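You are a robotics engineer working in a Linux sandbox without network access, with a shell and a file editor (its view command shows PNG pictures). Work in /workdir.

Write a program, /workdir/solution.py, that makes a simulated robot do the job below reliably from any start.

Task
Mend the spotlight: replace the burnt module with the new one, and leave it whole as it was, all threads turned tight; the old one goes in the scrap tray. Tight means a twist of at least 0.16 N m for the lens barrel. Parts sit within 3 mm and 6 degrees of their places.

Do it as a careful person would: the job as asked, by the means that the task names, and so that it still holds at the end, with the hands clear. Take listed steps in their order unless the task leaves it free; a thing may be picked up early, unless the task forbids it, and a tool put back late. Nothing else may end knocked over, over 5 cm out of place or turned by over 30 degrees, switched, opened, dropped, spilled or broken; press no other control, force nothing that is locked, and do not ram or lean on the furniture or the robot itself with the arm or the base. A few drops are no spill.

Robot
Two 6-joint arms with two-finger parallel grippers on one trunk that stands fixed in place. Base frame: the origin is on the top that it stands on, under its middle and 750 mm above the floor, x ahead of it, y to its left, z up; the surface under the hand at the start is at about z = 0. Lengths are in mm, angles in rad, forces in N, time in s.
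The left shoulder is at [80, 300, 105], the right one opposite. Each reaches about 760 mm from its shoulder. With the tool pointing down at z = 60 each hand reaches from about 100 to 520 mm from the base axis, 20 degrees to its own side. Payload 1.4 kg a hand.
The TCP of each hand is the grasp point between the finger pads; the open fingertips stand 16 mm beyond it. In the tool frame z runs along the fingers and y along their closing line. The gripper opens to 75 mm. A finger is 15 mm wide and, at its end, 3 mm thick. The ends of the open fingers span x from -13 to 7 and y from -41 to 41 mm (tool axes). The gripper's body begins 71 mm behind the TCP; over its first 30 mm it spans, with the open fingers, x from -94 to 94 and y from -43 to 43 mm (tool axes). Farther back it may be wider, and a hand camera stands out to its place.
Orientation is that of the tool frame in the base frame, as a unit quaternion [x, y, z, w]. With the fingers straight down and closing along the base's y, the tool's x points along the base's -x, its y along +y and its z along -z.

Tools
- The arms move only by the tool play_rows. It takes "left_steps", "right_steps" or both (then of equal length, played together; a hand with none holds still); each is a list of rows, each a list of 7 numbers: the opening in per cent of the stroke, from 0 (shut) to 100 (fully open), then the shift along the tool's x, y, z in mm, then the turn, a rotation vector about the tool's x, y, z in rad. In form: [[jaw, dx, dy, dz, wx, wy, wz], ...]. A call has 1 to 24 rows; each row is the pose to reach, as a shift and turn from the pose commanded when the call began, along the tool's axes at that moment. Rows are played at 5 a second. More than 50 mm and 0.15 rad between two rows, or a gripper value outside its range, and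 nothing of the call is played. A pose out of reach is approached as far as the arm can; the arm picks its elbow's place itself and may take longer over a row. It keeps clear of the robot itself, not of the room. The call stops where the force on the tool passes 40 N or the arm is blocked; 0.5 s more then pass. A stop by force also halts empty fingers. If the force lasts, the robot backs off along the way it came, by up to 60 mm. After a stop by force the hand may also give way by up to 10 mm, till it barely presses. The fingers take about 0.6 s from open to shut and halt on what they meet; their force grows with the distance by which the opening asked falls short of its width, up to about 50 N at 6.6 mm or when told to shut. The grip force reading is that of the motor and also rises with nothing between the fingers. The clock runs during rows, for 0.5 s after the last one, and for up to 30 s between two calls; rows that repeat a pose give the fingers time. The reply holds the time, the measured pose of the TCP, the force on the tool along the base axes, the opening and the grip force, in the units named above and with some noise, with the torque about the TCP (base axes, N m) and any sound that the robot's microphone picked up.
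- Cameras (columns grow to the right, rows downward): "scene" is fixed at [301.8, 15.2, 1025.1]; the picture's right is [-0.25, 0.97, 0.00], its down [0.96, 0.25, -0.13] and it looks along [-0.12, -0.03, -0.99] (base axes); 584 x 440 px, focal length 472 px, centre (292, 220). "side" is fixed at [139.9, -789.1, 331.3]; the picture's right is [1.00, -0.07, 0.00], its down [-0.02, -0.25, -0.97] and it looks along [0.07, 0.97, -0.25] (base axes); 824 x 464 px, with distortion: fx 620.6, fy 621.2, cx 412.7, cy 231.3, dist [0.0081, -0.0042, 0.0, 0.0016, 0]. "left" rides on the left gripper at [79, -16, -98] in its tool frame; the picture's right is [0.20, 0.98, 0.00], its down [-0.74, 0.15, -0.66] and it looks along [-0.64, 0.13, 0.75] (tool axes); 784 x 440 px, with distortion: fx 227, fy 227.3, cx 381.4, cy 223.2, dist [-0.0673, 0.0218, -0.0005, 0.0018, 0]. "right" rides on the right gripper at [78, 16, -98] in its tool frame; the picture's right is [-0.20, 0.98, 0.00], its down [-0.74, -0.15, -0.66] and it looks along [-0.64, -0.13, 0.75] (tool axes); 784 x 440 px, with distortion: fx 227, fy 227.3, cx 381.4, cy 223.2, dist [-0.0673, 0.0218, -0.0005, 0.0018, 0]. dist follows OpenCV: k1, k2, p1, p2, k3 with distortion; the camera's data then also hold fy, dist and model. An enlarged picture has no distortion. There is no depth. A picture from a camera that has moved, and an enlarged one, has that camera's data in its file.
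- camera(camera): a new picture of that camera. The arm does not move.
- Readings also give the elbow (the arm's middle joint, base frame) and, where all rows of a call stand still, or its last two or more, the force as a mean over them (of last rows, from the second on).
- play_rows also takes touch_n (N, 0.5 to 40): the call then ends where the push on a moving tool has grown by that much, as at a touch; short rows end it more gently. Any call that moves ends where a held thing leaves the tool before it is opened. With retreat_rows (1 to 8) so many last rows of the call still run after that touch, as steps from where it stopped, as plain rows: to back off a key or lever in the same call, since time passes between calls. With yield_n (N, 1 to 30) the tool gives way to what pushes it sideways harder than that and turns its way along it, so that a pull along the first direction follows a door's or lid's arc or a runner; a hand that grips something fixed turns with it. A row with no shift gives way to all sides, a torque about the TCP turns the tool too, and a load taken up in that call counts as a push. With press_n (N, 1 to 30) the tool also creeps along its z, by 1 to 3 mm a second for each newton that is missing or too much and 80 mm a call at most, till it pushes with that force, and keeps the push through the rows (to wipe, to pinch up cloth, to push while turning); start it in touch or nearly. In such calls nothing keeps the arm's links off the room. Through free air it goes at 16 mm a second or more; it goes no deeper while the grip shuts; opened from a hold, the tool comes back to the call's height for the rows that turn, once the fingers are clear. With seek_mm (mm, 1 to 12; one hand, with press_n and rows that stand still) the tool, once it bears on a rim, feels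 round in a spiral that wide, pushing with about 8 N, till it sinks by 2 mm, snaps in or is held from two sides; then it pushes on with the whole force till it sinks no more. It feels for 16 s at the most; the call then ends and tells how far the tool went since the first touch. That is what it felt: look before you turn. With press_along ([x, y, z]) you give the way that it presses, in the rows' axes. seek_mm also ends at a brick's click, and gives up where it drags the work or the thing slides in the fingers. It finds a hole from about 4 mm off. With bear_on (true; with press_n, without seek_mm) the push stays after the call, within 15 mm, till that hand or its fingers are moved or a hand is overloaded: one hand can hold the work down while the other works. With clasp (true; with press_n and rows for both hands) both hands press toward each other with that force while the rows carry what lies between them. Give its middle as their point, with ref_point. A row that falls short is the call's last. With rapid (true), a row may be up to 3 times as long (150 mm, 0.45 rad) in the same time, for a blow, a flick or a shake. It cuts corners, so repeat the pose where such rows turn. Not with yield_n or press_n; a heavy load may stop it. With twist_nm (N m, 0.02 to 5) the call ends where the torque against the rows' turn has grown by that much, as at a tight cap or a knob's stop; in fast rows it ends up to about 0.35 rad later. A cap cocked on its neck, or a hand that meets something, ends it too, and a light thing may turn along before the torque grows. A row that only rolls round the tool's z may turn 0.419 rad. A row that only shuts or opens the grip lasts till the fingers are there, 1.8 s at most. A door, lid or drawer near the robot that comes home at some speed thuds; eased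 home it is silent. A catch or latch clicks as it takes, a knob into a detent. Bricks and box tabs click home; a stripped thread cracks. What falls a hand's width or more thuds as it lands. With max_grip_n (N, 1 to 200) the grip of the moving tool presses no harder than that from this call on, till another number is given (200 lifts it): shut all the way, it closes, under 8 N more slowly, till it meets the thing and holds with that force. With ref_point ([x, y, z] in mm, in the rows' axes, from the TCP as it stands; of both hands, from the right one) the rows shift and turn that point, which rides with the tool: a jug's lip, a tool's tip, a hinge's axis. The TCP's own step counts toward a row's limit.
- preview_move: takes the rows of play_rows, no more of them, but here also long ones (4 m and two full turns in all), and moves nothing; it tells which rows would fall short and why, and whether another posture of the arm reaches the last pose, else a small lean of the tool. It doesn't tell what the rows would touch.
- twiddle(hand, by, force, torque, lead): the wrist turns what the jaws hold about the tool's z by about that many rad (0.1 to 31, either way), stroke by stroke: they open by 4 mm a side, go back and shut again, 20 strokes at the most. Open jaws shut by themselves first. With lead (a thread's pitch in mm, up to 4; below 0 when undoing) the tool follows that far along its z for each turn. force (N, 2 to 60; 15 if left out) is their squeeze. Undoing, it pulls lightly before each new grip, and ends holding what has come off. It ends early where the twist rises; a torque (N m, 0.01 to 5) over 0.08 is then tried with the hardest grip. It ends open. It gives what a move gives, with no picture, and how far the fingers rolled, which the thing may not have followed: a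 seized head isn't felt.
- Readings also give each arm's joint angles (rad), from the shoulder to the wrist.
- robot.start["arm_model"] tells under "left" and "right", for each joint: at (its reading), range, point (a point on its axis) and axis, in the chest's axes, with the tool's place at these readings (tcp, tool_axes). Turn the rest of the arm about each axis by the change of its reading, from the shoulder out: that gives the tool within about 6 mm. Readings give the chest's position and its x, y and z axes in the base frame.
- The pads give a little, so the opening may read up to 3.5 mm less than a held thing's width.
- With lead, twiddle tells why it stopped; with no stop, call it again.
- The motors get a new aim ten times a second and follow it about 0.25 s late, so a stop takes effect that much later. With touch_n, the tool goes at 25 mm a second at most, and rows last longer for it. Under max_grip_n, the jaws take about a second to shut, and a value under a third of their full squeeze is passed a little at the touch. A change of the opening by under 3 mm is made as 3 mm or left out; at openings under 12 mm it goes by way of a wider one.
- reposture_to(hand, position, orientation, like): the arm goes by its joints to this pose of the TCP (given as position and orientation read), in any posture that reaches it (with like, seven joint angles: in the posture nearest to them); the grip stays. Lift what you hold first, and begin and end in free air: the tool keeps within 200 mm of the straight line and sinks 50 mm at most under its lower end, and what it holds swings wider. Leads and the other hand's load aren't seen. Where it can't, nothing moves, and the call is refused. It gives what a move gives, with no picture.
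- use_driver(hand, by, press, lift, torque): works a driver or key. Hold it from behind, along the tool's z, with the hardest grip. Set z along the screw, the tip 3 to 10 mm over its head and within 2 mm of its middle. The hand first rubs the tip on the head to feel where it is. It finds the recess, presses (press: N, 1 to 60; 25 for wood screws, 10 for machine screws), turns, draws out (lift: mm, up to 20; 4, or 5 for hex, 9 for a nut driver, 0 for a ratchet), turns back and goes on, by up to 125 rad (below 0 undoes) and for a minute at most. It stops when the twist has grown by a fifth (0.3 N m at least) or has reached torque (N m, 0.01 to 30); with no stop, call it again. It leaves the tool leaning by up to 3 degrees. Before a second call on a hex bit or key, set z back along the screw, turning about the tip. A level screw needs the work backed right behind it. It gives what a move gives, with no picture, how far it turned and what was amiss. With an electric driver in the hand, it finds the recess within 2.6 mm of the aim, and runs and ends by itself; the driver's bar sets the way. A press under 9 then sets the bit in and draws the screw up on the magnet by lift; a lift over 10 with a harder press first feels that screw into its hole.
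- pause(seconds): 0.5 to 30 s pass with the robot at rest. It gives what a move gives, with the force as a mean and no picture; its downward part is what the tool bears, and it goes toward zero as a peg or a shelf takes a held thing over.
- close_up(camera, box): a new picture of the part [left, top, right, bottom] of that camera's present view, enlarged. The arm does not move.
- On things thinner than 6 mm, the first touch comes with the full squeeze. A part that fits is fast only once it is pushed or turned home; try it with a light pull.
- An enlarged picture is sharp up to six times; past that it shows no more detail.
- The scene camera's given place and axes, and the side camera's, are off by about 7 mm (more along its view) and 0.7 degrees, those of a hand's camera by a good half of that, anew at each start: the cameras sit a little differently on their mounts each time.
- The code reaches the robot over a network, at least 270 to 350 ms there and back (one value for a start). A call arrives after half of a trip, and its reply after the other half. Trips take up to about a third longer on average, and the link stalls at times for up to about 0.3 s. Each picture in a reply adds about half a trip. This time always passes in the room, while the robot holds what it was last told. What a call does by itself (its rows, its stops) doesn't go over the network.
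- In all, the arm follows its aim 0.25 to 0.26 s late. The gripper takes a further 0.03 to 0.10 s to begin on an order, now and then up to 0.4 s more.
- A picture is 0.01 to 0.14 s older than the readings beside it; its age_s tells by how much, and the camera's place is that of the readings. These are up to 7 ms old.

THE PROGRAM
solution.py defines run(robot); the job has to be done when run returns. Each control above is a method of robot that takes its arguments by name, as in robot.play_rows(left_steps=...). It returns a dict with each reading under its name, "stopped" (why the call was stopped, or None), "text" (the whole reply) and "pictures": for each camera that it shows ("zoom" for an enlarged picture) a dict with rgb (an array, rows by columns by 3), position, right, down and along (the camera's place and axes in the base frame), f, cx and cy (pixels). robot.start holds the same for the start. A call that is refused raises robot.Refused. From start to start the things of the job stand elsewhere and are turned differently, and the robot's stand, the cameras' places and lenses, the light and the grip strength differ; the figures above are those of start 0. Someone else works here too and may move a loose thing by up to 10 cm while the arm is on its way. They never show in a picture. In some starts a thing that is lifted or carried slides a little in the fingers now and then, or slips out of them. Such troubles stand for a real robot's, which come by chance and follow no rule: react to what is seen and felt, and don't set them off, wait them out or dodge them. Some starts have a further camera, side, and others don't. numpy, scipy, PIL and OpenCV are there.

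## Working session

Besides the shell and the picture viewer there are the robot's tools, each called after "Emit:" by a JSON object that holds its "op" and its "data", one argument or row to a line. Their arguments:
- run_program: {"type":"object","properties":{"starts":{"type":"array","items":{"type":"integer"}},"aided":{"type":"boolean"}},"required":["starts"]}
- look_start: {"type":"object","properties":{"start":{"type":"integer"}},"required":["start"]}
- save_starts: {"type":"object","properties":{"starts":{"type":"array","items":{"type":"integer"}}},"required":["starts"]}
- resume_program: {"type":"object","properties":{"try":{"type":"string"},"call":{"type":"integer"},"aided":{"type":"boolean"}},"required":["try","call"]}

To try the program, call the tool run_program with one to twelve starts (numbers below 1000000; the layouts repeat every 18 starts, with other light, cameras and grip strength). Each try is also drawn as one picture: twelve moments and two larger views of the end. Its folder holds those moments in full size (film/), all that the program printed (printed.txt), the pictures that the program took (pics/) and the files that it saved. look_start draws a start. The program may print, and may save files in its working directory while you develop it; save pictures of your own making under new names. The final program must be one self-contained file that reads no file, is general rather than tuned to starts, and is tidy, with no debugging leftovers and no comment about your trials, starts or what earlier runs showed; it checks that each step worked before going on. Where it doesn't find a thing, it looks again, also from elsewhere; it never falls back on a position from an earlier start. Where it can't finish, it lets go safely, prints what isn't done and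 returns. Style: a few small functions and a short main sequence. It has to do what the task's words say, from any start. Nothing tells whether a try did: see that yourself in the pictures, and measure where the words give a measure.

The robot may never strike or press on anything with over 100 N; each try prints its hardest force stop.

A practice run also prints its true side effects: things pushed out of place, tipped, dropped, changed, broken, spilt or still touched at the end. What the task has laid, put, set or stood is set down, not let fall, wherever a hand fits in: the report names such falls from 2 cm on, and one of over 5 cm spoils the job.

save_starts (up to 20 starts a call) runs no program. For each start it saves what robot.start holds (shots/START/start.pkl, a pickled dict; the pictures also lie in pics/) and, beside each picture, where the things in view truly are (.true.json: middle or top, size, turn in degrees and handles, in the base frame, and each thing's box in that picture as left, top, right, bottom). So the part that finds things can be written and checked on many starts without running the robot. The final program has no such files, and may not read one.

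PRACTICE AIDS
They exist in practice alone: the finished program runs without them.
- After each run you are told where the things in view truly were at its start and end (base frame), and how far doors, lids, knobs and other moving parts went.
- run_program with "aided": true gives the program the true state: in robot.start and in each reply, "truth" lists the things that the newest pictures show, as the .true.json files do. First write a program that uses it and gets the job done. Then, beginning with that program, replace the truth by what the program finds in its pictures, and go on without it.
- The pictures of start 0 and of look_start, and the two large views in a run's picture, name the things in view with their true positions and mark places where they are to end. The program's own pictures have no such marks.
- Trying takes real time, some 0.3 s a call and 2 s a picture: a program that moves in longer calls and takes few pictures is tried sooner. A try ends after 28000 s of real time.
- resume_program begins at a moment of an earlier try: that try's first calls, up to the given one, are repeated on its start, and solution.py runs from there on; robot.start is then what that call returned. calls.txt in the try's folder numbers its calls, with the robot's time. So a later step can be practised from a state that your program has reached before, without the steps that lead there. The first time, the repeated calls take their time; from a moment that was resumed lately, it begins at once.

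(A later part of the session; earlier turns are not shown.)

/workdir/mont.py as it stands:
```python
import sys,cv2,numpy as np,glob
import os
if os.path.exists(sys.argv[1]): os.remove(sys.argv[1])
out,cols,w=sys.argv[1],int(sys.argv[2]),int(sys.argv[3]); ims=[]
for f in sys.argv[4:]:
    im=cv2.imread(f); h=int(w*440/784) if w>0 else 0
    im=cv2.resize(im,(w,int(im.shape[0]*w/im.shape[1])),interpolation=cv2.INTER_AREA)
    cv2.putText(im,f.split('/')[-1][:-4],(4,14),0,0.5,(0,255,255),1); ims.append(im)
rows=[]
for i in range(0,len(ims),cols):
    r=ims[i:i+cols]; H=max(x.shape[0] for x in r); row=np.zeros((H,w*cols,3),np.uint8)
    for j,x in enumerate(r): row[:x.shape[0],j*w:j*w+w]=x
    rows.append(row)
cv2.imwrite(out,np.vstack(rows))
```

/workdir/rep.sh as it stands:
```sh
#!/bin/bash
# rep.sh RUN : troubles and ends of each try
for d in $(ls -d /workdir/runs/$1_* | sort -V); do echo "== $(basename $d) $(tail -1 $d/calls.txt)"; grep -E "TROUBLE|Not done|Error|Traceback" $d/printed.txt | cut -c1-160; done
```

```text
[45 415s] find body 0.8684561 [ 322. -110.]
[45 415s] find tray 58.0 [322.25  90.16   0.  ]
[45 415s] find new module 0.9459015 [ 470. -114.    0.] [175.63 169.44 137.13] next 0.05138444
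[45 415s] find lens barrel 0.7231404 [ 340. -204.    0.] [69.66 73.94 73.6 ] next 0.1921406
[45 415s] find reflector cup 0.21322314 [254. 116.   0.] [63.23 73.68 63.05] next 0.20285226
[45 421s]    play r 19  p [ 288.8 -231.6  180.1] lag [ 0.4  2.6 -0.1] [ 0.3 -0.4  0.7] F [0.8, 0.5, -0.1] Mz -0.01 open 75.0
[46 421s] find reflector cup 0.34949926 [ 440. -128.    0.] [154.01 156.68 132.59] next 0.3479987
[46 426s]    play r 20  p [ 259.7 -465.7  159. ] lag [-0.9 -1.7  1. ] [ 0.2  0.4 -0.6] F [-0.3, 0.3, -0.4] Mz -0.01 open 75.0
[46 431s]    play l 18  p [292.4 232.4 178. ] lag [-3.2 -3.2  2. ] [-0.5 -0.5 -1. ] F [0.8, -0.3, 0.3] Mz -0.02 open 75.0
[47 431s] find reflector cup 0.5235487 [ 314. -264.    0.] [134.04 136.7  132.9 ] next 0.36988196
[47 436s]    play l 20  p [260.9 466.6 157.5] lag [-2.1  1.   2.5] [-0.  -0.1  0.2] F [-0.7, -0.8, -0.9] Mz -0.02 open 75.0
[47 436s] plan burnt module [(1.02, 'right', 21, 20), (1.01, 'right', 51, 20), (1.0, 'right', 36, 20)]
[47 439s]    play r 2  p [ 260.  -466.3  159.4] lag [-1.2 -1.1  0.6] [-0.1  0.1 -0.4] F [-0.9, 0.8, -1.0] Mz 0.01 open 60.1
[47 444s]    play r 23  p [ 316.1 -111.1  124.6] lag [3.6 2.2 1.9] [ 0.1 -0.9 -0.1] F [-0.7, -0.9, -0.6] Mz -0.01 open 60.1
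[48 444s] fix 0.91 [16.7  0.4  1.2] [ 1.2 -0.4  2.4]
[49 444s] fix 0.92 [0.1 0.  0. ] [ 0. -0.  0.]
[49 444s] see burnt module 0.49 [0.8 0.4 0.4] [ 0.4 -3.4 27.7] at [ 0.8  0.4 74.4] [ 0.4 -3.4 27.7] TRUE [303.0, -106.0] yaw -71.0 tilt 0 z 74.0
[49 444s] TROUBLE the burnt module is not where it should be
Setback: the burnt module is not where it should be
[49 450s]    play r 2  p [ 334.3 -110.1  126.1] lag [2.2 1.7 1.7] [ 0.2 -0.5 -0.1] F [-0.2, -1.3, -0.7] Mz 0.02 open 75.0
[49 455s]    play r 24  p [ 257.5 -466.3  159.7] lag [ 1.2 -1.3  0.2] [ 0.6 -0.2  0.2] F [-0.3, -0.4, -0.8] Mz -0.02 open 75.0
[49 456s]    play r 1  p [ 257.5 -466.4  159.8] lag [ 1.2 -1.2  0.1] [ 0.6 -0.2  0.2] F [-0.4, 1.7, -0.6] Mz -0.01 open 75.0
Not done: scrap burnt module, put_on new module, put_on reflector cup, screw_on lens barrel, scrap burnt module
real 1064.4398577213287

start 14: the program ran to its end; ended at 644 s after 321 calls; force stops 0; side effects: none; picture: runs/023_start14/film.png
truly, at the start (base frame, mm): spotlight body middle [209.0, 45.0, 41.0], turned -85.0 degrees; new module middle [230.0, -195.0, 9.0], turned 159.0 degrees; reflector cup middle [209.0, 45.0, 96.0], turned -85.0 degrees; lens barrel middle [209.0, 45.0, 91.0], turned -85.0 degrees; burnt module middle [209.0, 45.0, 83.0], turned -85.0 degrees; scrap top [305.0, 290.0, 4.0], turned -87.0 degrees; scrap tray middle [305.0, 290.0, 14.0], turned -87.0 degrees; blue tote middle [675.0, -400.0, 50.0], turned -91.0 degrees; leaflet middle [641.0, 98.0, 133.0], turned -101.0 degrees
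truly, at the end (base frame, mm): spotlight body middle [209.0, 45.0, 41.0], turned -85.0 degrees; new module middle [208.0, 46.0, 83.0], turned -85.0 degrees; reflector cup middle [208.0, 46.0, 96.0], turned -85.0 degrees; lens barrel middle [209.0, 45.0, 91.0], turned -128.0 degrees; burnt module middle [305.0, 290.0, 13.0], turned 6.0 degrees; scrap top [305.0, 290.0, 4.0], turned -87.0 degrees; scrap tray middle [305.0, 290.0, 14.0], turned -87.0 degrees; blue tote middle [675.0, -400.0, 50.0], turned -91.0 degrees
 3.3  0.5] [ 0.6  0.4 -0.4] F [-0.6, -1.4, 1.8] Mz 0.04 open 53.2
[93 604s]    play l 24 {'twist_nm': 0.3} p [203.7  60.2 107.2] lag [0.3 4.3 0.1] [ 1.5  0.1 -0.1] F [-1.9, 0.0, -0.6] Mz 0.06 open 53.2
[93 608s]    play l 17 {'twist_nm': 0.3} p [203.1  60.2 106.8] lag [ 2.1  4.1 -0.1] [ 1.3 -0.2 -0.4] F [-2.6, 0.5, -0.3] Mz 0.05 open 53.2
[94 608s] fix 0.96 [-0.2 -0.3 -0. ] [-0.1  0.  -0.1]
[94 608s] see lens barrel 0.92 [ 0.   0.1 -0.7] [0.1 0.1 0. ] at [-0.  -0.  62.7] [   0.1    0.  -114.2] TRUE [209.0, 45.0] yaw -34.0 tilt 0 z 63.0
[94 610s]    play l 2  p [204.1  60.3 106.9] lag [ 0.9  3.7 -0.2] [ 1.4 -0.   0.2] F [-0.5, 0.5, -0.3] Mz -0.01 open 75.0
[94 614s]    play l 18  p [204.3  61.3 107.2] lag [-2.7  0.9  1.3] [0.8 0.2 0.1] F [-0.1, 0.6, -0.5] Mz 0.03 open 75.0
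[94 617s]    play l 2 {'max_grip_n': 25} p [204.6  60.9 107.4] lag [-3.   1.3  1.1] [ 0.8  0.3 -0. ] F [0.5, 0.9, -0.7] Mz 0.0 open 53.5
[94 622s]    play l 24 {'twist_nm': 0.3} p [204.7  60.1 106.8] lag [-2.4  3.7  0.9] [ 0.4  0.3 -0.4] F [0.3, -1.4, 0.1] Mz 0.04 open 53.5
[94 629s]    play l 24 {'twist_nm': 0.3} p [203.5  59.4 106.2] lag [0.5 5.2 0.4] [ 1.4 -0.  -1.2] F [-1.5, -1.4, 0.5] Mz 0.28 open 53.5
[94 632s]    play l 17 {'twist_nm': 0.3} p [202.3  59.2 106.3] lag [ 3.   5.6 -0.5] [  1.7  -1.2 -16.4] F [0.0, 0.3, 0.5] Mz -0.04 open 53.5 stopped in row 10 (left hand): the torque grew by the amount asked; the commanded pose is now the measured one
[95 632s] fix 0.94 [ 1.3  0.3 -0.1] [ 0.2 -0.  -0.2]
[95 632s] see lens barrel 0.89 [ 0.  -0.1 -0.5] [-0.1  0.  -0. ] at [ 0.  -0.1 62.2] [  -0.1   -0.1 -114.2] TRUE [209.0, 45.0] yaw -128.0 tilt 0 z 62.0
[95 633s]    play l 2  p [203.7  59.6 106.2] lag [-0.1 -0.1  0.1] [-0.1 -0.  -1. ] F [-0.2, -0.4, 0.6] Mz 0.18 open 53.5
[95 635s]    play l 2  p [204.   59.7 106.2] lag [-0.4 -0.2  0.1] [-0.1 -0.  -2. ] F [-2.8, 0.8, 0.7] Mz 0.43 open 53.5
[95 636s]    play l 2  p [204.6  59.3 106.4] lag [-1.   0.2 -0.1] [ 0.   0.6 -0.7] F [0.0, -0.4, -1.0] Mz 0.04 open 75.0
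[95 636s] STEP scrap burnt module
[95 642s]    play l 24  p [289.4 419.4 152. ] lag [-0.3  3.1  0.5] [0.2 0.7 0.7] F [-1.7, -1.2, -0.7] Mz -0.02 open 75.0
[95 644s]    play l 6  p [259.6 465.6 159.7] lag [-0.6  2.3  0.1] [-0.5  0.7  0.3] F [-1.4, -0.9, -1.1] Mz 0.02 open 75.0
[95 644s] find body 0.87329435 [204.  62.]
[95 644s] find tray 57.968994 [300.08 307.85   0.  ]
[95 644s] find burnt module 0.9252859 [302. 310.   0.] [77.17 54.54 36.26] next 0.1282597
real 1875.4742991924286

start 15: the program ran to its end; ended at 666 s after 345 calls; force stops 0; side effects: none; picture: runs/023_start15/film.png
truly, at the start (base frame, mm): spotlight body middle [384.0, -144.0, 41.0], turned -164.0 degrees; new module middle [241.0, -182.0, 9.0], turned 99.0 degrees; reflector cup middle [384.0, -144.0, 96.0], turned -164.0 degrees; lens barrel middle [384.0, -144.0, 91.0], turned -164.0 degrees; burnt module middle [384.0, -144.0, 83.0], turned -164.0 degrees; scrap top [305.0, 140.0, 4.0], turned -87.0 degrees; scrap tray middle [305.0, 140.0, 14.0], turned -87.0 degrees; leaflet middle [651.0, -120.0, 133.0], turned -79.0 degrees; blue tote middle [675.0, -550.0, 50.0], turned -91.0 degrees
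truly, at the end (base frame, mm): spotlight body middle [384.0, -144.0, 41.0], turned -164.0 degrees; new module middle [383.0, -144.0, 83.0], turned 16.0 degrees; reflector cup middle [383.0, -144.0, 96.0], turned -168.0 degrees; lens barrel middle [384.0, -144.0, 91.0], turned 157.0 degrees; burnt module middle [306.0, 132.0, 13.0], turned -53.0 degrees; scrap top [305.0, 140.0, 4.0], turned -87.0 degrees; scrap tray middle [305.0, 140.0, 14.0], turned -87.0 degrees; blue tote middle [675.0, -550.0, 50.0], turned -91.0 degrees
0.2] Mz 0.01 open 53.0
[93 626s]    play r 24 {'twist_nm': 0.3} p [ 373.7 -148.   109.3] lag [-2.3  0.  -2.1] [-0.5  1.3 -0.9] F [1.8, 0.9, 1.1] Mz 0.05 open 53.0
[93 631s]    play r 18 {'twist_nm': 0.3} p [ 373.9 -147.9  109. ] lag [-2.1  1.1 -2.4] [-0.4  1.5 -1. ] F [0.8, 0.6, 0.9] Mz 0.03 open 53.0
[94 631s] fix 0.93 [-0.1 -0.1  0.1] [-0.1 -0.1  0.2]
[94 631s] see lens barrel 0.91 [-0.1  0.  -0.6] [ 0.1  0.  -0. ] at [ 0.2 -0.2 62.5] [-0.1 -0.1  8.7] TRUE [384.0, -144.0] yaw -106.0 tilt 0 z 63.0
[94 633s]    play r 2  p [ 371.2 -149.1  107.5] lag [ 0.5  2.2 -0.9] [ 0.1  0.6 -0.3] F [-0.7, -0.3, -1.1] Mz 0.02 open 74.9
[94 637s]    play r 17  p [ 371.4 -150.6  108.6] lag [ 2.2  0.1 -0.1] [ 0.1  0.6 -0.1] F [-0.9, 0.2, 0.5] Mz 0.01 open 74.9
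[94 639s]    play r 2 {'max_grip_n': 25} p [ 374.2 -150.9  108.9] lag [-0.6  0.3 -0.4] [ 0.1  1.1 -0.1] F [-0.7, 0.7, 0.6] Mz -0.02 open 53.4
[94 645s]    play r 24 {'twist_nm': 0.3} p [ 373.4 -148.7  108.5] lag [-1.4 -1.  -0.9] [-0.4  0.2 -0.3] F [0.2, -0.6, 0.1] Mz 0.05 open 53.0
[94 651s]    play r 24 {'twist_nm': 0.3} p [ 373.6 -148.2  108.4] lag [-2.2  0.2 -1.7] [-0.1  1.1 -1.3] F [1.2, -0.2, 0.3] Mz 0.22 open 53.0
[94 654s]    play r 18 {'twist_nm': 0.3} p [ 374.2 -148.9  108.5] lag [-2.6  2.2 -2.6] [ -0.1   1.1 -14.6] F [-0.4, 0.0, -0.4] Mz -0.02 open 53.0 stopped in row 12 (right hand): the torque grew by the amount asked; the commanded pose is now the measured one
[95 654s] fix 0.94 [-0.3  0.8 -0.5] [ 0.  -0.1  0.3]
[95 654s] see lens barrel 0.93 [ 0.1 -0.  -0.6] [-0.  -0.1  0. ] at [ 0.3 -0.2 61.9] [-0.2 -0.2  8.7] TRUE [384.0, -144.0] yaw 157.0 tilt 0 z 62.0
[95 656s]    play r 2  p [ 374.2 -148.7  107.7] lag [-0.3  0.6  0.3] [ 0.1 -0.  -1. ] F [0.4, 0.8, -0.3] Mz 0.25 open 53.0
[95 657s]    play r 2  p [ 374.1 -148.4  107.7] lag [-0.2  0.3  0.3] [ 0.2 -0.  -2.1] F [-1.1, -1.7, 0.2] Mz 0.4 open 53.0
[95 659s]    play r 2  p [ 372.9 -147.6  107.6] lag [ 1.  -0.5  0.4] [-0.3 -0.1 -0.1] F [-1.0, -0.9, -0.7] Mz 0.03 open 74.9
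[95 659s] STEP scrap burnt module
[95 664s]    play r 24  p [ 255.5 -465.7  158.4] lag [ 3.5 -1.9  1.6] [ 0.2 -0.   0.2] F [-0.9, 0.4, -0.6] Mz 0.01 open 74.9
[95 665s]    play r 2  p [ 255.6 -465.8  158.4] lag [ 3.4 -1.8  1.6] [ 0.2 -0.   0.2] F [-0.8, -0.1, -0.3] Mz -0.03 open 74.9
[95 665s] find body 0.84733164 [ 374. -148.]
[95 665s] find tray 56.0 [296.64 132.14   0.  ]
[95 665s] find burnt module 0.8223505 [298. 124.   0.] [75.9  57.01 40.3 ] next 0.062014095
real 1861.5458998680115
```

```bash
cd /workdir; ./rep.sh 023; grep -n -B3 -A28 "STEP take_off reflector" runs/023_start13/printed.txt | tail -0; awk '/STEP take_off reflector/,/STEP scrap/' runs/023_start13/printed.txt | cut -c1-200 | head -60
```

```text
== 023_start2 316 667.5 s close_up
== 023_start3 405 836.4 s close_up
[43 287s] TROUBLE the left arm did not get where it was sent
[76 477s] TROUBLE the left arm did not get where it was sent
[77 498s] TROUBLE the reflector cup is not where it should be
== 023_start5 276 646.9 s play_rows
[61 405s] TROUBLE the reflector cup is not where it should be
[64 447s] TROUBLE the reflector cup is not where it should be
[67 490s] TROUBLE the reflector cup is not where it should be
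[72 539s] TROUBLE the reflector cup is not where it should be
[77 589s] TROUBLE the reflector cup is not where it should be
[80 634s] TROUBLE the reflector cup is not where it should be
Not done: put_on reflector cup, screw_on lens barrel, scrap burnt module
== 023_start7 346 679.3 s close_up
[36 238s] TROUBLE the fingers did not close on the burnt module
== 023_start8 356 708.9 s close_up
[29 213s] TROUBLE the right arm did not get where it was sent
[60 397s] TROUBLE the right arm did not get where it was sent
== 023_start10 194 391.9 s play_rows
[36 250s] TROUBLE the left camera does not show the fingers clearly
[40 276s] TROUBLE the left camera does not show the fingers clearly
[44 303s] TROUBLE the left camera does not show the fingers clearly
[48 330s] TROUBLE the left camera does not show the fingers clearly
[52 358s] TROUBLE the left camera does not show the fingers clearly
[56 384s] TROUBLE the left camera does not show the fingers clearly
Not done: scrap burnt module, put_on new module, put_on reflector cup, screw_on lens barrel, scrap burnt module
== 023_start11 357 702.7 s close_up
== 023_start12 381 752.8 s close_up
== 023_start13 187 456.3 s play_rows
[20 173s] TROUBLE the right arm did not get where it was sent
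[25 204s] TROUBLE the right arm did not get where it was sent
[29 242s] TROUBLE the burnt module is not where it should be
[33 282s] TROUBLE the burnt module is not where it should be
[37 322s] TROUBLE the burnt module is not where it should be
[41 363s] TROUBLE the burnt module is not where it should be
[45 404s] TROUBLE the burnt module is not where it should be
[49 444s] TROUBLE the burnt module is not where it should be
Not done: scrap burnt module, put_on new module, put_on reflector cup, screw_on lens barrel, scrap burnt module
== 023_start14 321 644.0 s close_up
== 023_start15 345 665.7 s close_up
== 023_start42 322 638.7 s close_up
[20 181s] STEP take_off reflector cup
[20 181s] find body 0.86581177 [ 322. -108.]
[20 181s] find tray 58.0 [322.3   90.34   0.  ]
[20 181s] find new module 0.94524866 [ 470. -114.    0.] [174.96 168.8  136.62] next 0.056578442
[20 181s] find lens barrel 0.7182125 [ 340. -204.    0.] [69.42 73.75 73.32] next 0.19485244
[20 181s] plan reflector cup [(0.67, 'right', 36, 20), (0.65, 'right', 21, 20), (0.65, 'right', 51, 20)]
[20 186s]    play r 2  p [ 238.5 -465.9  161.3] lag [ 1.2 -0.9 -1.1] [-0.  -0.  -0.2] F [-0.3, 0.3, -1.0] Mz 0.01 open 62.2
[20 191s]    play r 22  p [ 315.5 -111.1  140.2] lag [4.5 1.6 2.5] [-0.  -0.6 -0.1] F [-0.5, -1.5, -1.1] Mz 0.02 open 62.2
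[21 191s] fix 0.86 [16.8  0.9  1.2] [ 1.3 -0.6  2.3]
[22 191s] fix 0.90 [ 0.2  0.  -0. ] [0.  0.1 0.1]
[22 191s] see reflector cup 0.96 [-0.6 -0.6  0.2] [ 0.1 -0.3  0. ] at [-0.6 -0.6 85.2] [ 0.1 -0.3  0. ] TRUE [302.0, -107.0] yaw -71.0 tilt 0 z 85.0
[22 194s]    play r 6  p [ 324.3 -108.   132.2] lag [-0.6 -0.4  1.1] [-0.1 -0.7 -0.3] F [2.4, 0.1, 0.2] Mz 0.01 open 62.2
[23 194s] fix 0.94 [ 0.1 -0.3 -0.4] [-0.1  0.2  0.1]
[23 194s] see reflector cup 0.98 [0. 0. 0.] [-0. -0. -0.] at [-0.6 -0.6 85.2] [ 0.1 -0.3 -0. ] TRUE [302.0, -107.0] yaw -71.0 tilt 0 z 85.0
[23 197s]    play r 7  p [ 319.5 -109.8  111.7] lag [-0.6 -0.6  0.6] [ 0.1 -0.8 -0.4] F [1.2, 0.7, 1.0] Mz 0.0 open 62.2
[24 197s] fix 0.95 [ 0.1 -0.5 -0.2] [-0.  -0.1 -0. ]
[24 197s] see reflector cup 0.96 [-0.   0.  -0.1] [ 0.   0.1 -0. ] at [-0.6 -0.6 85.1] [ 0.1 -0.2 -0.1] TRUE [302.0, -107.0] yaw -71.0 tilt 0 z 85.0
[24 199s]    play r 4  p [ 318.9 -110.9  107.3] lag [-0.1  0.3  0.4] [ 0.2 -0.8 -0.5] F [1.3, 1.0, 0.2] Mz 0.0 open 62.2
[24 202s]    play r 2 {'max_grip_n': 8} p [ 318.5 -111.7  106.8] lag [0.3 1.1 0.9] [ 0.3 -0.5 -0.2] F [0.4, -0.3, -0.7] Mz 0.01 open 38.6
[25 202s] fix 0.96 [-0.1  0.3  0.2] [ 0.1  0.  -0. ]
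[25 202s] see reflector cup 0.98 [ 0.3 -0.4  0.2] [ 0.1 -0.1 -0. ] at [-0.3 -1.  85.2] [ 0.2 -0.3 -0.1] TRUE [303.0, -107.0] yaw -71.0 tilt 0 z 85.0
[25 204s]    play r 4  p [ 318.1 -112.8  137.7] lag [0.2 1.3 1.8] [ 0.2 -0.2  0. ] F [-0.9, 0.2, 0.1] Mz 0.02 open 22.5 stopped in row 4 (right hand): the held thing left the tool; the commanded pose 
[25 204s] TROUBLE the right arm did not get where it was sent
Setback: the right arm did not get where it was sent
[25 208s]    play r 2  p [ 318.  -112.8  137.5] lag [0.1 0.  0.2] [0.1 0.  0. ] F [-0.5, 0.2, -0.9] Mz -0.02 open 16.0
[25 213s]    play r 22  p [ 256.7 -467.4  158.7] lag [ 2.  -0.2  1.2] [ 0.6 -0.1  0.2] F [-0.4, 0.7, -0.9] Mz 0.02 open 16.0
[25 213s] find body 0.8648205 [ 322. -108.]
[25 213s] find tray 58.0 [322.25  90.16   0.  ]
[25 213s] find new module 0.94565415 [ 470. -114.    0.] [175.06 169.   136.84] next 0.04462568
[25 213s] find lens barrel 0.71325046 [ 340. -204.    0.] [69.42 73.7  73.31] next 0.19212043
[25 213s] find reflector cup 0.20801932 [256.  82.   0.] [63.67 73.47 62.98] next 0.1746716
[25 219s]    play r 19  p [ 289.3 -229.1  180. ] lag [-0.1  0.1 -0. ] [ 0.4 -0.2  0.8] F [0.8, 0.2, 0.9] Mz 0.03 open 16.0
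[26 219s] find reflector cup 0.49698213 [ 428. -124.    0.] [95.09 93.46 76.48] next 0.3106902
[26 224s]    play r 20  p [ 257.7 -464.9  158.2] lag [ 1.1 -2.5  1.8] [ 0.   0.3 -0.4] F [0.0, -0.1, -1.1] Mz 0.03 open 16.0
[26 224s] STEP scrap burnt module
```

```bash
cd /workdir && for s in 3 8 13; do echo "=== $s"; grep -n -B5 -A12 "did not get where it was sent" runs/023_start$s/printed.txt | grep -v Setback | grep -v "find body\|find tray\|fix " | sed -E 's/ lag \[[^]]*\] \[[^]]*\]//; s/the commanded pose.*//' | cut -c1-190; done
```

```text
=== 3
177-[42 281s]    play l 6  p [184.9 238.7  62.1] F [-1.3, 0.2, -0.1] Mz 0.01 open 37.3
178-[42 282s]    play l 4  p [186.9 237.8  64.6] F [-0.3, 1.0, 0.2] Mz 0.03 open 37.3
179-[43 282s] see burnt module 0.93 [-0.  0.  0.] [-0. -0. -0.]  TRUE [204.0, 241.0] yaw 96.0 tilt 1 z 45.0
180-[43 282s]    miss [ 0.4 -0.2  1.5] [ 0.2 -0.8 -0.4]
181-[43 287s]    play l 24 {'touch_n': 5} p [187.6 237.6  27.6] F [0.7, -0.2, -0.3] Mz 0.0 open 37.3 left hand out of reach, approached as far as the arm can: row 16 (row 16: the arm would m
182:[43 287s] TROUBLE the left arm did not get where it was sent
184-[43 294s]    play l 24  p [257.7 465.8 156.4] F [-0.2, -1.3, -0.3] Mz 0.03 open 37.2
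187-[43 294s] find new module 0.9759419 [218. 106.   0.] [209.37 203.44 172.45] next 0.523832
188-[43 294s] find lens barrel 0.9759912 [ 334. -226.    0.] [58.17 61.87 60.72] next 0.23565806
189-[43 294s] find reflector cup 0.7632957 [266. -16.   0.] [53.1  65.43 59.55] next 0.30089322
190-[43 302s]    play l 24  p [165.1  20.9  67.5] F [-0.5, -0.4, 0.0] Mz -0.03 open 37.2
191-[44 302s] see burnt module 0.93 [ 0.2 -0.8 -2. ] [-1.3 -0.3 -2.2]  TRUE [177.0, 25.0] yaw 31.0 tilt 2 z 39.0
192-[44 302s]    miss [2.7 2.2 0.5] [ 2.2 -0.3  2.3]
193-[44 304s]    play l 3  p [167.1  25.1  62.8] F [0.5, 0.5, -0.3] Mz 0.02 open 37.2
194-[45 304s] see burnt module 0.93 [-0. -0. -0.] [-0.   0.  -0.1]  TRUE [180.0, 30.0] yaw 33.0 tilt 5 z 33.0
195-[45 304s]    miss [ 0.3 -3.2  5.5] [-0.7  0.1  0.6]
--
313-[74 472s]    play l 2 {'max_grip_n': 8} p [263.4  -8.8  17.4] F [-0.6, 0.3, 1.0] Mz 0.0 open 39.6
314-[75 472s] see reflector cup 1.00 [ 0.2  0.4 -0.1] [-0.  -0.1 -0. ]  TRUE [271.0, -6.0] yaw -33.0 tilt 0 z 0.0
315-[75 474s]    play l 4  p [262.4  -9.   35.2] F [0.3, 0.2, -1.4] Mz 0.0 open 39.6
316-[76 474s] see reflector cup 0.99 [-0.   0.1  0.1] [-0.1 -0.  -0. ]  TRUE [270.0, -5.0] yaw -33.0 tilt 1 z 17.0
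317-[76 477s]    play l 14  p [231.1 -27.5 119.7] F [0.6, -1.0, 0.7] Mz -0.04 open 20.5 stopped in row 6 (left hand): the held thing left the tool; 
318:[76 477s] TROUBLE the left arm did not get where it was sent
320-[76 481s]    play l 2  p [231.6 -27.2 119.7] F [-0.3, 0.1, 0.3] Mz -0.03 open 16.0
321-[76 486s]    play l 24  p [257.6 466.2 139.9] F [-0.2, -0.8, -0.9] Mz 0.04 open 16.0
322-[76 488s]    play l 3  p [258.5 466.2 159.2] F [-1.2, -1.2, -0.4] Mz -0.04 open 16.0
325-[76 488s] find lens barrel 0.97523564 [ 334. -226.    0.] [58.26 61.84 60.51] next 0.24624911
326-[76 488s] find burnt module 0.71704257 [206. 222.   0.] [84.32 61.62 44.32] next 0.5037758
327-[76 488s] find reflector cup 0.7460745 [256. -18.   0.] [52.65 64.74 59.4 ] next 0.29353645
328-[76 488s] plan reflector cup [(0.72, 'left', -58, 20), (0.66, 'left', -43, 20), (0.64, 'left', -88, 20)]
329-[76 491s]    play l 2  p [272.5 473.4 164.5] F [-0.1, 0.1, -0.8] Mz -0.04 open 61.5
330-[76 497s]    play l 24  p [253.8 -13.6 124.9] F [-0.3, 2.5, -1.0] Mz -0.01 open 61.5
331-[76 498s]    play l 3  p [254.5 -16.1  93.8] F [0.6, 0.5, 0.7] Mz 0.01 open 61.5
=== 8
126-[28 206s] see reflector cup 0.98 [-0.3  0.2  0.1] [-0.  0.  0.] at [-1.1 -0.4 85.2] [ 0.1 -0.2 -0. ] TRUE [294.0, -54.0] yaw -85.0 tilt 0 z 85.0
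127-[28 208s]    play r 5  p [303.5 -70.6 139.2] F [-0.6, -1.4, -1.3] Mz 0.02 open 39.1
129-[29 208s] see reflector cup 0.94 [ 0.1  0.  -0. ] [ 0.  -0.2  0. ] at [ -1.1  -0.3 117.9] [-0.1 -0.2 -0. ] TRUE [294.0, -54.0] yaw -85.0 tilt 0 z 118.0
130-[29 213s]    play r 14  p [ 356.7 -252.9  127.7] F [1.2, 0.1, -0.2] Mz -0.01 open 7.2 heard: thud stopped in row 9 (right hand): the held thing left the tool; 
131:[29 213s] TROUBLE the right arm did not get where it was sent
133-[29 216s]    play r 2  p [ 356.8 -253.1  127.7] F [-0.4, 0.8, -0.6] Mz 0.0 open 15.9
134-[29 221s]    play r 18  p [ 258.  -466.5  158.4] F [-0.3, 0.3, -0.8] Mz -0.03 open 15.9
137-[29 221s] find new module 0.7436021 [ 294. -196.    0.] [192.77 186.54 155.65] next 0.45556435
138-[29 221s] find lens barrel 0.9686356 [176.  58.   0.] [60.89 64.68 63.49] next 0.3107207
139-[29 221s] find reflector cup 0.934224 [ 342. -216.    0.] [65.1  73.84 69.68] next 0.21431229
140-[29 221s] STEP scrap burnt module
143-[29 221s] find new module 0.7475603 [ 294. -196.    0.] [192.67 186.55 155.7 ] next 0.4560446
144-[29 221s] find lens barrel 0.9657908 [176.  58.   0.] [60.76 64.53 63.3 ] next 0.31202638
--
272-[58 392s]    play r 2 {'max_grip_n': 8} p [ 337.7 -214.    17.8] F [-0.2, 0.0, 0.6] Mz 0.03 open 39.7
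273-[59 392s] see reflector cup 0.92 [-0.   0.1 -0.1] [ 0.  0. -0.]  TRUE [334.0, -200.0] yaw -131.0 tilt 0 z 0.0
274-[59 394s]    play r 4  p [ 335.5 -215.4   41.2] F [0.1, -0.3, -1.5] Mz 0.0 open 39.7
275-[60 394s] see reflector cup 1.00 [-0.1 -0.   0.1] [ 0. -0.  0.]  TRUE [332.0, -201.0] yaw -131.0 tilt 1 z 22.0
276-[60 397s]    play r 13  p [ 309.8 -159.7  123.8] F [0.1, 0.0, -0.6] Mz 0.02 open 19.7 heard: thud stopped in row 7 (right hand): the held thing left the tool; 
277:[60 397s] TROUBLE the right arm did not get where it was sent
279-[60 400s]    play r 2  p [ 309.9 -159.9  123.7] F [-0.1, -0.2, 0.4] Mz 0.0 open 15.9
280-[60 405s]    play r 19  p [ 257.6 -466.   157.5] F [-0.8, 0.3, -0.2] Mz 0.0 open 15.9
283-[60 405s] find lens barrel 0.9701716 [176.  58.   0.] [60.67 64.59 63.28] next 0.3047702
284-[60 405s] find burnt module 0.8246217 [318. 186.   0.] [71.72 54.57 38.54] next 0.64493465
285-[60 405s] find reflector cup 0.9792599 [ 342. -216.    0.] [60.18 68.65 64.  ] next 0.2178995
286-[60 405s] plan reflector cup [(0.8, 'right', 17, 20), (0.77, 'right', 2, 20), (0.73, 'right', 32, 20)]
287-[60 408s]    play r 2  p [ 253.7 -452.   158.1] F [-0.6, 0.4, -1.1] Mz 0.0 open 61.8
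288-[60 413s]    play r 18  p [ 340.5 -217.    92.9] F [-1.0, -0.3, 0.4] Mz 0.03 open 61.8
289-[61 413s] see reflector cup 0.97 [-11.2  12.4  -2.6] [-1.3  1.   3. ]  TRUE [332.0, -201.0] yaw -121.0 tilt 0 z 0.0
290-[61 417s]    play r 15  p [ 329.2 -204.7   41.4] F [0.4, -0.5, -0.7] Mz -0.02 open 61.8
=== 13
95-[19 166s] see lens barrel 0.94 [-1.9 -1.5  5.8] [-0.3  0.4  0.8] at [-1.7 -1.4 73.7] [-0.   0.6  0.8] TRUE [301.0, -108.0] yaw -53.0 tilt 1 z 74.0
96-[19 169s]    play r 6  p [ 319.8 -111.7  166.8] F [-0.5, -1.0, -1.3] Mz 0.03 open 53.5
98-[20 169s] see lens barrel 0.88 [ 0.  0. -0.] [ 0. -0. -0.] at [ -2.9  -2.7 120.5] [-0.3  0.8  0.7] TRUE [300.0, -109.0] yaw -53.0 tilt 1 z 121.0
99-[20 173s]    play r 20  p [ 352.5 -227.2  166.6] F [0.8, 0.6, 1.2] Mz 0.04 open 39.3 heard: thud stopped in row 13 (right hand): the held thing left the tool; 
100:[20 173s] TROUBLE the right arm did not get where it was sent
102-[20 177s]    play r 2  p [ 352.4 -226.7  166.5] F [0.1, -0.3, 0.5] Mz 0.03 open 16.0
103-[20 181s]    play r 19  p [ 258.1 -465.7  161. ] F [-0.6, -0.3, -0.1] Mz 0.02 open 16.0
106-[20 181s] find new module 0.94515204 [ 470. -114.    0.] [174.9  168.83 136.61] next 0.049002644
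107-[20 181s] find lens barrel 0.7148629 [ 340. -204.    0.] [69.48 73.69 73.36] next 0.19118953
108-[20 181s] STEP take_off reflector cup
111-[20 181s] find new module 0.94524866 [ 470. -114.    0.] [174.96 168.8  136.62] next 0.056578442
112-[20 181s] find lens barrel 0.7182125 [ 340. -204.    0.] [69.42 73.75 73.32] next 0.19485244
113-[20 181s] plan reflector cup [(0.67, 'right', 36, 20), (0.65, 'right', 21, 20), (0.65, 'right', 51, 20)]
--
125-[24 199s]    play r 4  p [ 318.9 -110.9  107.3] F [1.3, 1.0, 0.2] Mz 0.0 open 62.2
126-[24 202s]    play r 2 {'max_grip_n': 8} p [ 318.5 -111.7  106.8] F [0.4, -0.3, -0.7] Mz 0.01 open 38.6
128-[25 202s] see reflector cup 0.98 [ 0.3 -0.4  0.2] [ 0.1 -0.1 -0. ] at [-0.3 -1.  85.2] [ 0.2 -0.3 -0.1] TRUE [303.0, -107.0] yaw -71.0 tilt 0 z 85.0
129-[25 204s]    play r 4  p [ 318.1 -112.8  137.7] F [-0.9, 0.2, 0.1] Mz 0.02 open 22.5 stopped in row 4 (right hand): the held thing left the tool; 
130:[25 204s] TROUBLE the right arm did not get where it was sent
132-[25 208s]    play r 2  p [ 318.  -112.8  137.5] F [-0.5, 0.2, -0.9] Mz -0.02 open 16.0
133-[25 213s]    play r 22  p [ 256.7 -467.4  158.7] F [-0.4, 0.7, -0.9] Mz 0.02 open 16.0
136-[25 213s] find new module 0.94565415 [ 470. -114.    0.] [175.06 169.   136.84] next 0.04462568
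137-[25 213s] find lens barrel 0.71325046 [ 340. -204.    0.] [69.42 73.7  73.31] next 0.19212043
138-[25 213s] find reflector cup 0.20801932 [256.  82.   0.] [63.67 73.47 62.98] next 0.1746716
139-[25 219s]    play r 19  p [ 289.3 -229.1  180. ] F [0.8, 0.2, 0.9] Mz 0.03 open 16.0
140-[26 219s] find reflector cup 0.49698213 [ 428. -124.    0.] [95.09 93.46 76.48] next 0.3106902
141-[26 224s]    play r 20  p [ 257.7 -464.9  158.2] F [0.0, -0.1, -1.1] Mz 0.03 open 16.0
142-[26 224s] STEP scrap burnt module
```

```bash
cd /workdir && grep -m1 "out of reach" runs/023_start3/printed.txt | cut -c100-600; grep -B12 "TROUBLE the fingers" runs/023_start7/printed.txt | grep -v fix | cut -c1-170; grep mount runs/023_*/printed.txt | grep -v start10 | cut -c6-150; python3 mont.py v/a.png 3 640 runs/023_start10/p033.jpg runs/023_start10/p034.jpg runs/023_start5/survey060.jpg runs/023_start13/survey025.jpg runs/023_start13/p026.jpg runs/023_start13/p029.jpg; ls runs/023_start5/survey*
```

```text
] F [0.7, -0.2, -0.3] Mz 0.0 open 37.3 left hand out of reach, approached as far as the arm can: row 16 (row 16: the arm would meet the robot's body; short by 5.0 mm and 0.0 rad)
[32 228s]    play r 21  p [ 368.5 -126.7  127.7] lag [-0.3 -0.4 -1.2] [-0.2  0.7  0.2] F [-0.6, -1.4, 0.0] Mz 0.02 open 59.6
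[34 228s] see burnt module 0.98 [ 0.3 -0.4 -0.2] [  0.3  -0.2 -90. ] at [ 0.3 -0.4 73.8] [  0.3  -0.2 -90. ] TRUE [364.0, -111.0] yaw -63.0 tilt 0 z 74.0
[34 231s]    play r 5  p [ 368.2 -127.8  119.2] lag [-0.4 -0.2 -6.2] [-0.1  0.8  0.4] F [-0.1, -0.2, 0.5] Mz -0.04 open 59.6
[35 231s] see burnt module 0.99 [-0.2  0.   0.1] [ 0.   0.1 -0. ] at [ 0.1 -0.4 73.9] [  0.2  -0.  -90. ] TRUE [364.0, -111.0] yaw -63.0 tilt 0 z 74.0
[35 234s]    play r 7  p [ 368.4 -128.6   98. ] lag [-0.7  1.  -6.3] [0.2 0.7 0.4] F [0.0, 0.3, 0.1] Mz 0.01 open 59.6
[36 234s] see burnt module 0.99 [ 0. -0. -0.] [ 0.  -0.1 -0. ] at [ 0.2 -0.4 73.9] [  0.3  -0.1 -90. ] TRUE [364.0, -111.0] yaw -63.0 tilt 0 z 74.0
[36 236s]    play r 4  p [ 368.1 -128.3   92.7] lag [-0.8  1.7 -5. ] [0.6 0.7 0.4] F [0.1, -0.2, 0.0] Mz -0.04 open 59.6
[36 238s]    play r 2 {'max_grip_n': 20} p [ 367.6 -127.2   90.8] lag [-0.2  0.6 -3.1] [0.2 0.6 0.1] F [-0.6, -1.4, 3.2] Mz 0.06 open 43.0
[36 238s] TROUBLE the fingers did not close on the burnt module
023_start11/printed.txt:[1 10s] mount left [  86.42  -17.9  -104.47] [0.38, 0.46, 0.46, 0.99, 0.99]
023_start11/printed.txt:[45 294s] mount right [ 78.59  18.76 -98.28] [0.36, 0.57, 0.98, 0.98, 0.46]
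023_start11/printed.txt:[97 690s]    play l 17 {'twist_nm': 0.3} p [218.7  -2.2 106. ] lag [ 2.7  6.2 -1.1] [  2.5  -1.8 -20.6] F [0.6, -0.6, 0.1
023_start12/printed.txt:[1 10s] mount left [  81.31  -10.73 -100.07] [0.82, 0.48, 0.99, 0.99, 0.99]
023_start12/printed.txt:[45 311s] mount right [  84.86   15.65 -103.31] [0.45, 0.32, 0.76, 0.76, 0.76]
023_start12/printed.txt:[100 739s]    play l 18 {'twist_nm': 0.3} p [293.1  67.9 107.9] lag [ 1.2  6.3 -2. ] [ 2.  -0.  -9.9] F [0.2, 0.6, -0.8] 
023_start13/printed.txt:[1 10s] mount right [ 75.44  15.65 -91.97] [0.49, 0.92, 0.92, 0.59, 0.46]
023_start14/printed.txt:[1 10s] mount left [ 79.31 -18.43 -97.93] [0.32, 0.46, 0.99, 0.99, 0.48]
023_start14/printed.txt:[46 296s] mount right [ 76.83  14.71 -94.32] [0.52, 0.71, 0.72, 0.71, 0.39]
023_start14/printed.txt:[94 632s]    play l 17 {'twist_nm': 0.3} p [202.3  59.2 106.3] lag [ 3.   5.6 -0.5] [  1.7  -1.2 -16.4] F [0.0, 0.3, 0.5]
023_start15/printed.txt:[1 10s] mount right [ 76.86  18.59 -92.64] [0.48, 0.94, 0.94, 0.51, 0.45]
023_start15/printed.txt:[94 654s]    play r 18 {'twist_nm': 0.3} p [ 374.2 -148.9  108.5] lag [-2.6  2.2 -2.6] [ -0.1   1.1 -14.6] F [-0.4, 0.0, 
023_start2/printed.txt:[1 10s] mount right [  76.36   15.34 -100.21] [0.52, 0.52, 0.96, 0.96, 0.96]
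023_start2/printed.txt:[33 248s] mount left [  85.67  -14.4  -101.84] [0.38, 0.45, 0.51, 0.86, 0.86]
023_start2/printed.txt:[93 654s]    play r 17 {'twist_nm': 0.3} p [359.8 -57.4 109.4] lag [-4.4  2.2 -4.7] [  0.5   2.4 -10.1] F [0.6, 0.8, 1.4] 
023_start3/printed.txt:[1 10s] mount right [ 80.35  18.09 -97.83] [0.39, 0.48, 0.98, 0.98, 0.45]
023_start3/printed.txt:[34 241s] mount left [ 75.58 -18.03 -92.56] [0.49, 0.96, 0.96, 0.44, 0.41]
023_start3/printed.txt:[115 822s]    play r 18 {'twist_nm': 0.3} p [ 197.2 -158.2  104.5] lag [ 3.5 -1.6  0.5] [-0.2 -0.7 -9.5] F [0.7, -0.6, 0.6
023_start42/printed.txt:[1 10s] mount right [ 82.56  15.39 -95.36] [0.49, 0.51, 0.95, 0.95, 0.36]
023_start42/printed.txt:[96 625s]    play r 17 {'twist_nm': 0.3} p [255.7 -54.9 107.3] lag [-3.8  0.7 -1.2] [-0.5  1.3 -9.4] F [-0.3, 1.1, 0.0] M
023_start5/printed.txt:[1 10s] mount right [ 84.39  13.14 -93.41] [0.5, 0.51, 0.95, 0.95, 0.95]
023_start5/printed.txt:[35 254s] mount left [  79.64  -14.43 -100.02] [0.94, 0.95, 0.94, 0.94, 0.46]
023_start7/printed.txt:[1 10s] mount right [ 76.87  14.11 -96.05] [0.56, 0.94, 0.94, 0.56, 0.42]
023_start7/printed.txt:[99 667s]    play r 24 {'twist_nm': 0.3} p [ 370.  -128.9  107.8] lag [-1.1  2.1 -0.7] [ -0.1   0.6 -38.5] F [0.8, -0.1, 0
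023_start8/printed.txt:[1 10s] mount right [  80.89   15.29 -100.84] [0.38, 0.38, 0.96, 0.96, 0.96]
023_start8/printed.txt:[30 225s] mount left [ 80.27 -18.09 -96.46] [0.45, 0.48, 0.95, 0.96, 0.46]
023_start8/printed.txt:[99 695s]    play r 17 {'twist_nm': 0.3} p [301.7 -67.3 106.2] lag [ 1.7 -0.  -0.4] [-0.6 -0.2 -2.7] F [0.2, 0.2, 0.8] Mz 
runs/023_start5/survey000.jpg
runs/023_start5/survey025.jpg
runs/023_start5/survey034.jpg
runs/023_start5/survey045.jpg
runs/023_start5/survey058.jpg
runs/023_start5/survey061.jpg
runs/023_start5/survey064.jpg
runs/023_start5/survey067.jpg
runs/023_start5/survey072.jpg
runs/023_start5/survey077.jpg[ WARN:0@0.016] global loadsave.cpp:275 findDecoder imread_('runs/023_start5/survey060.jpg'): can't open/read file: check file path/integrity
Traceback (most recent call last):
  File "/workdir/mont.py", line 7, in <module>
    im=cv2.resize(im,(w,int(im.shape[0]*w/im.shape[1])),interpolation=cv2.INTER_AREA)
                            ^^^^^^^^
AttributeError: 'NoneType' object has no attribute 'shape'
```

View /workdir/v/a.png

```text
The path /workdir/v/a.png does not exist. Please provide a valid path.
```

```bash
cd /workdir && python3 mont.py v/a.png 3 640 runs/023_start10/p033.jpg runs/023_start14/p046.jpg runs/023_start12/p045.jpg runs/023_start5/survey058.jpg runs/023_start13/survey025.jpg runs/023_start13/p026.jpg
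```

```text
(no output)
```

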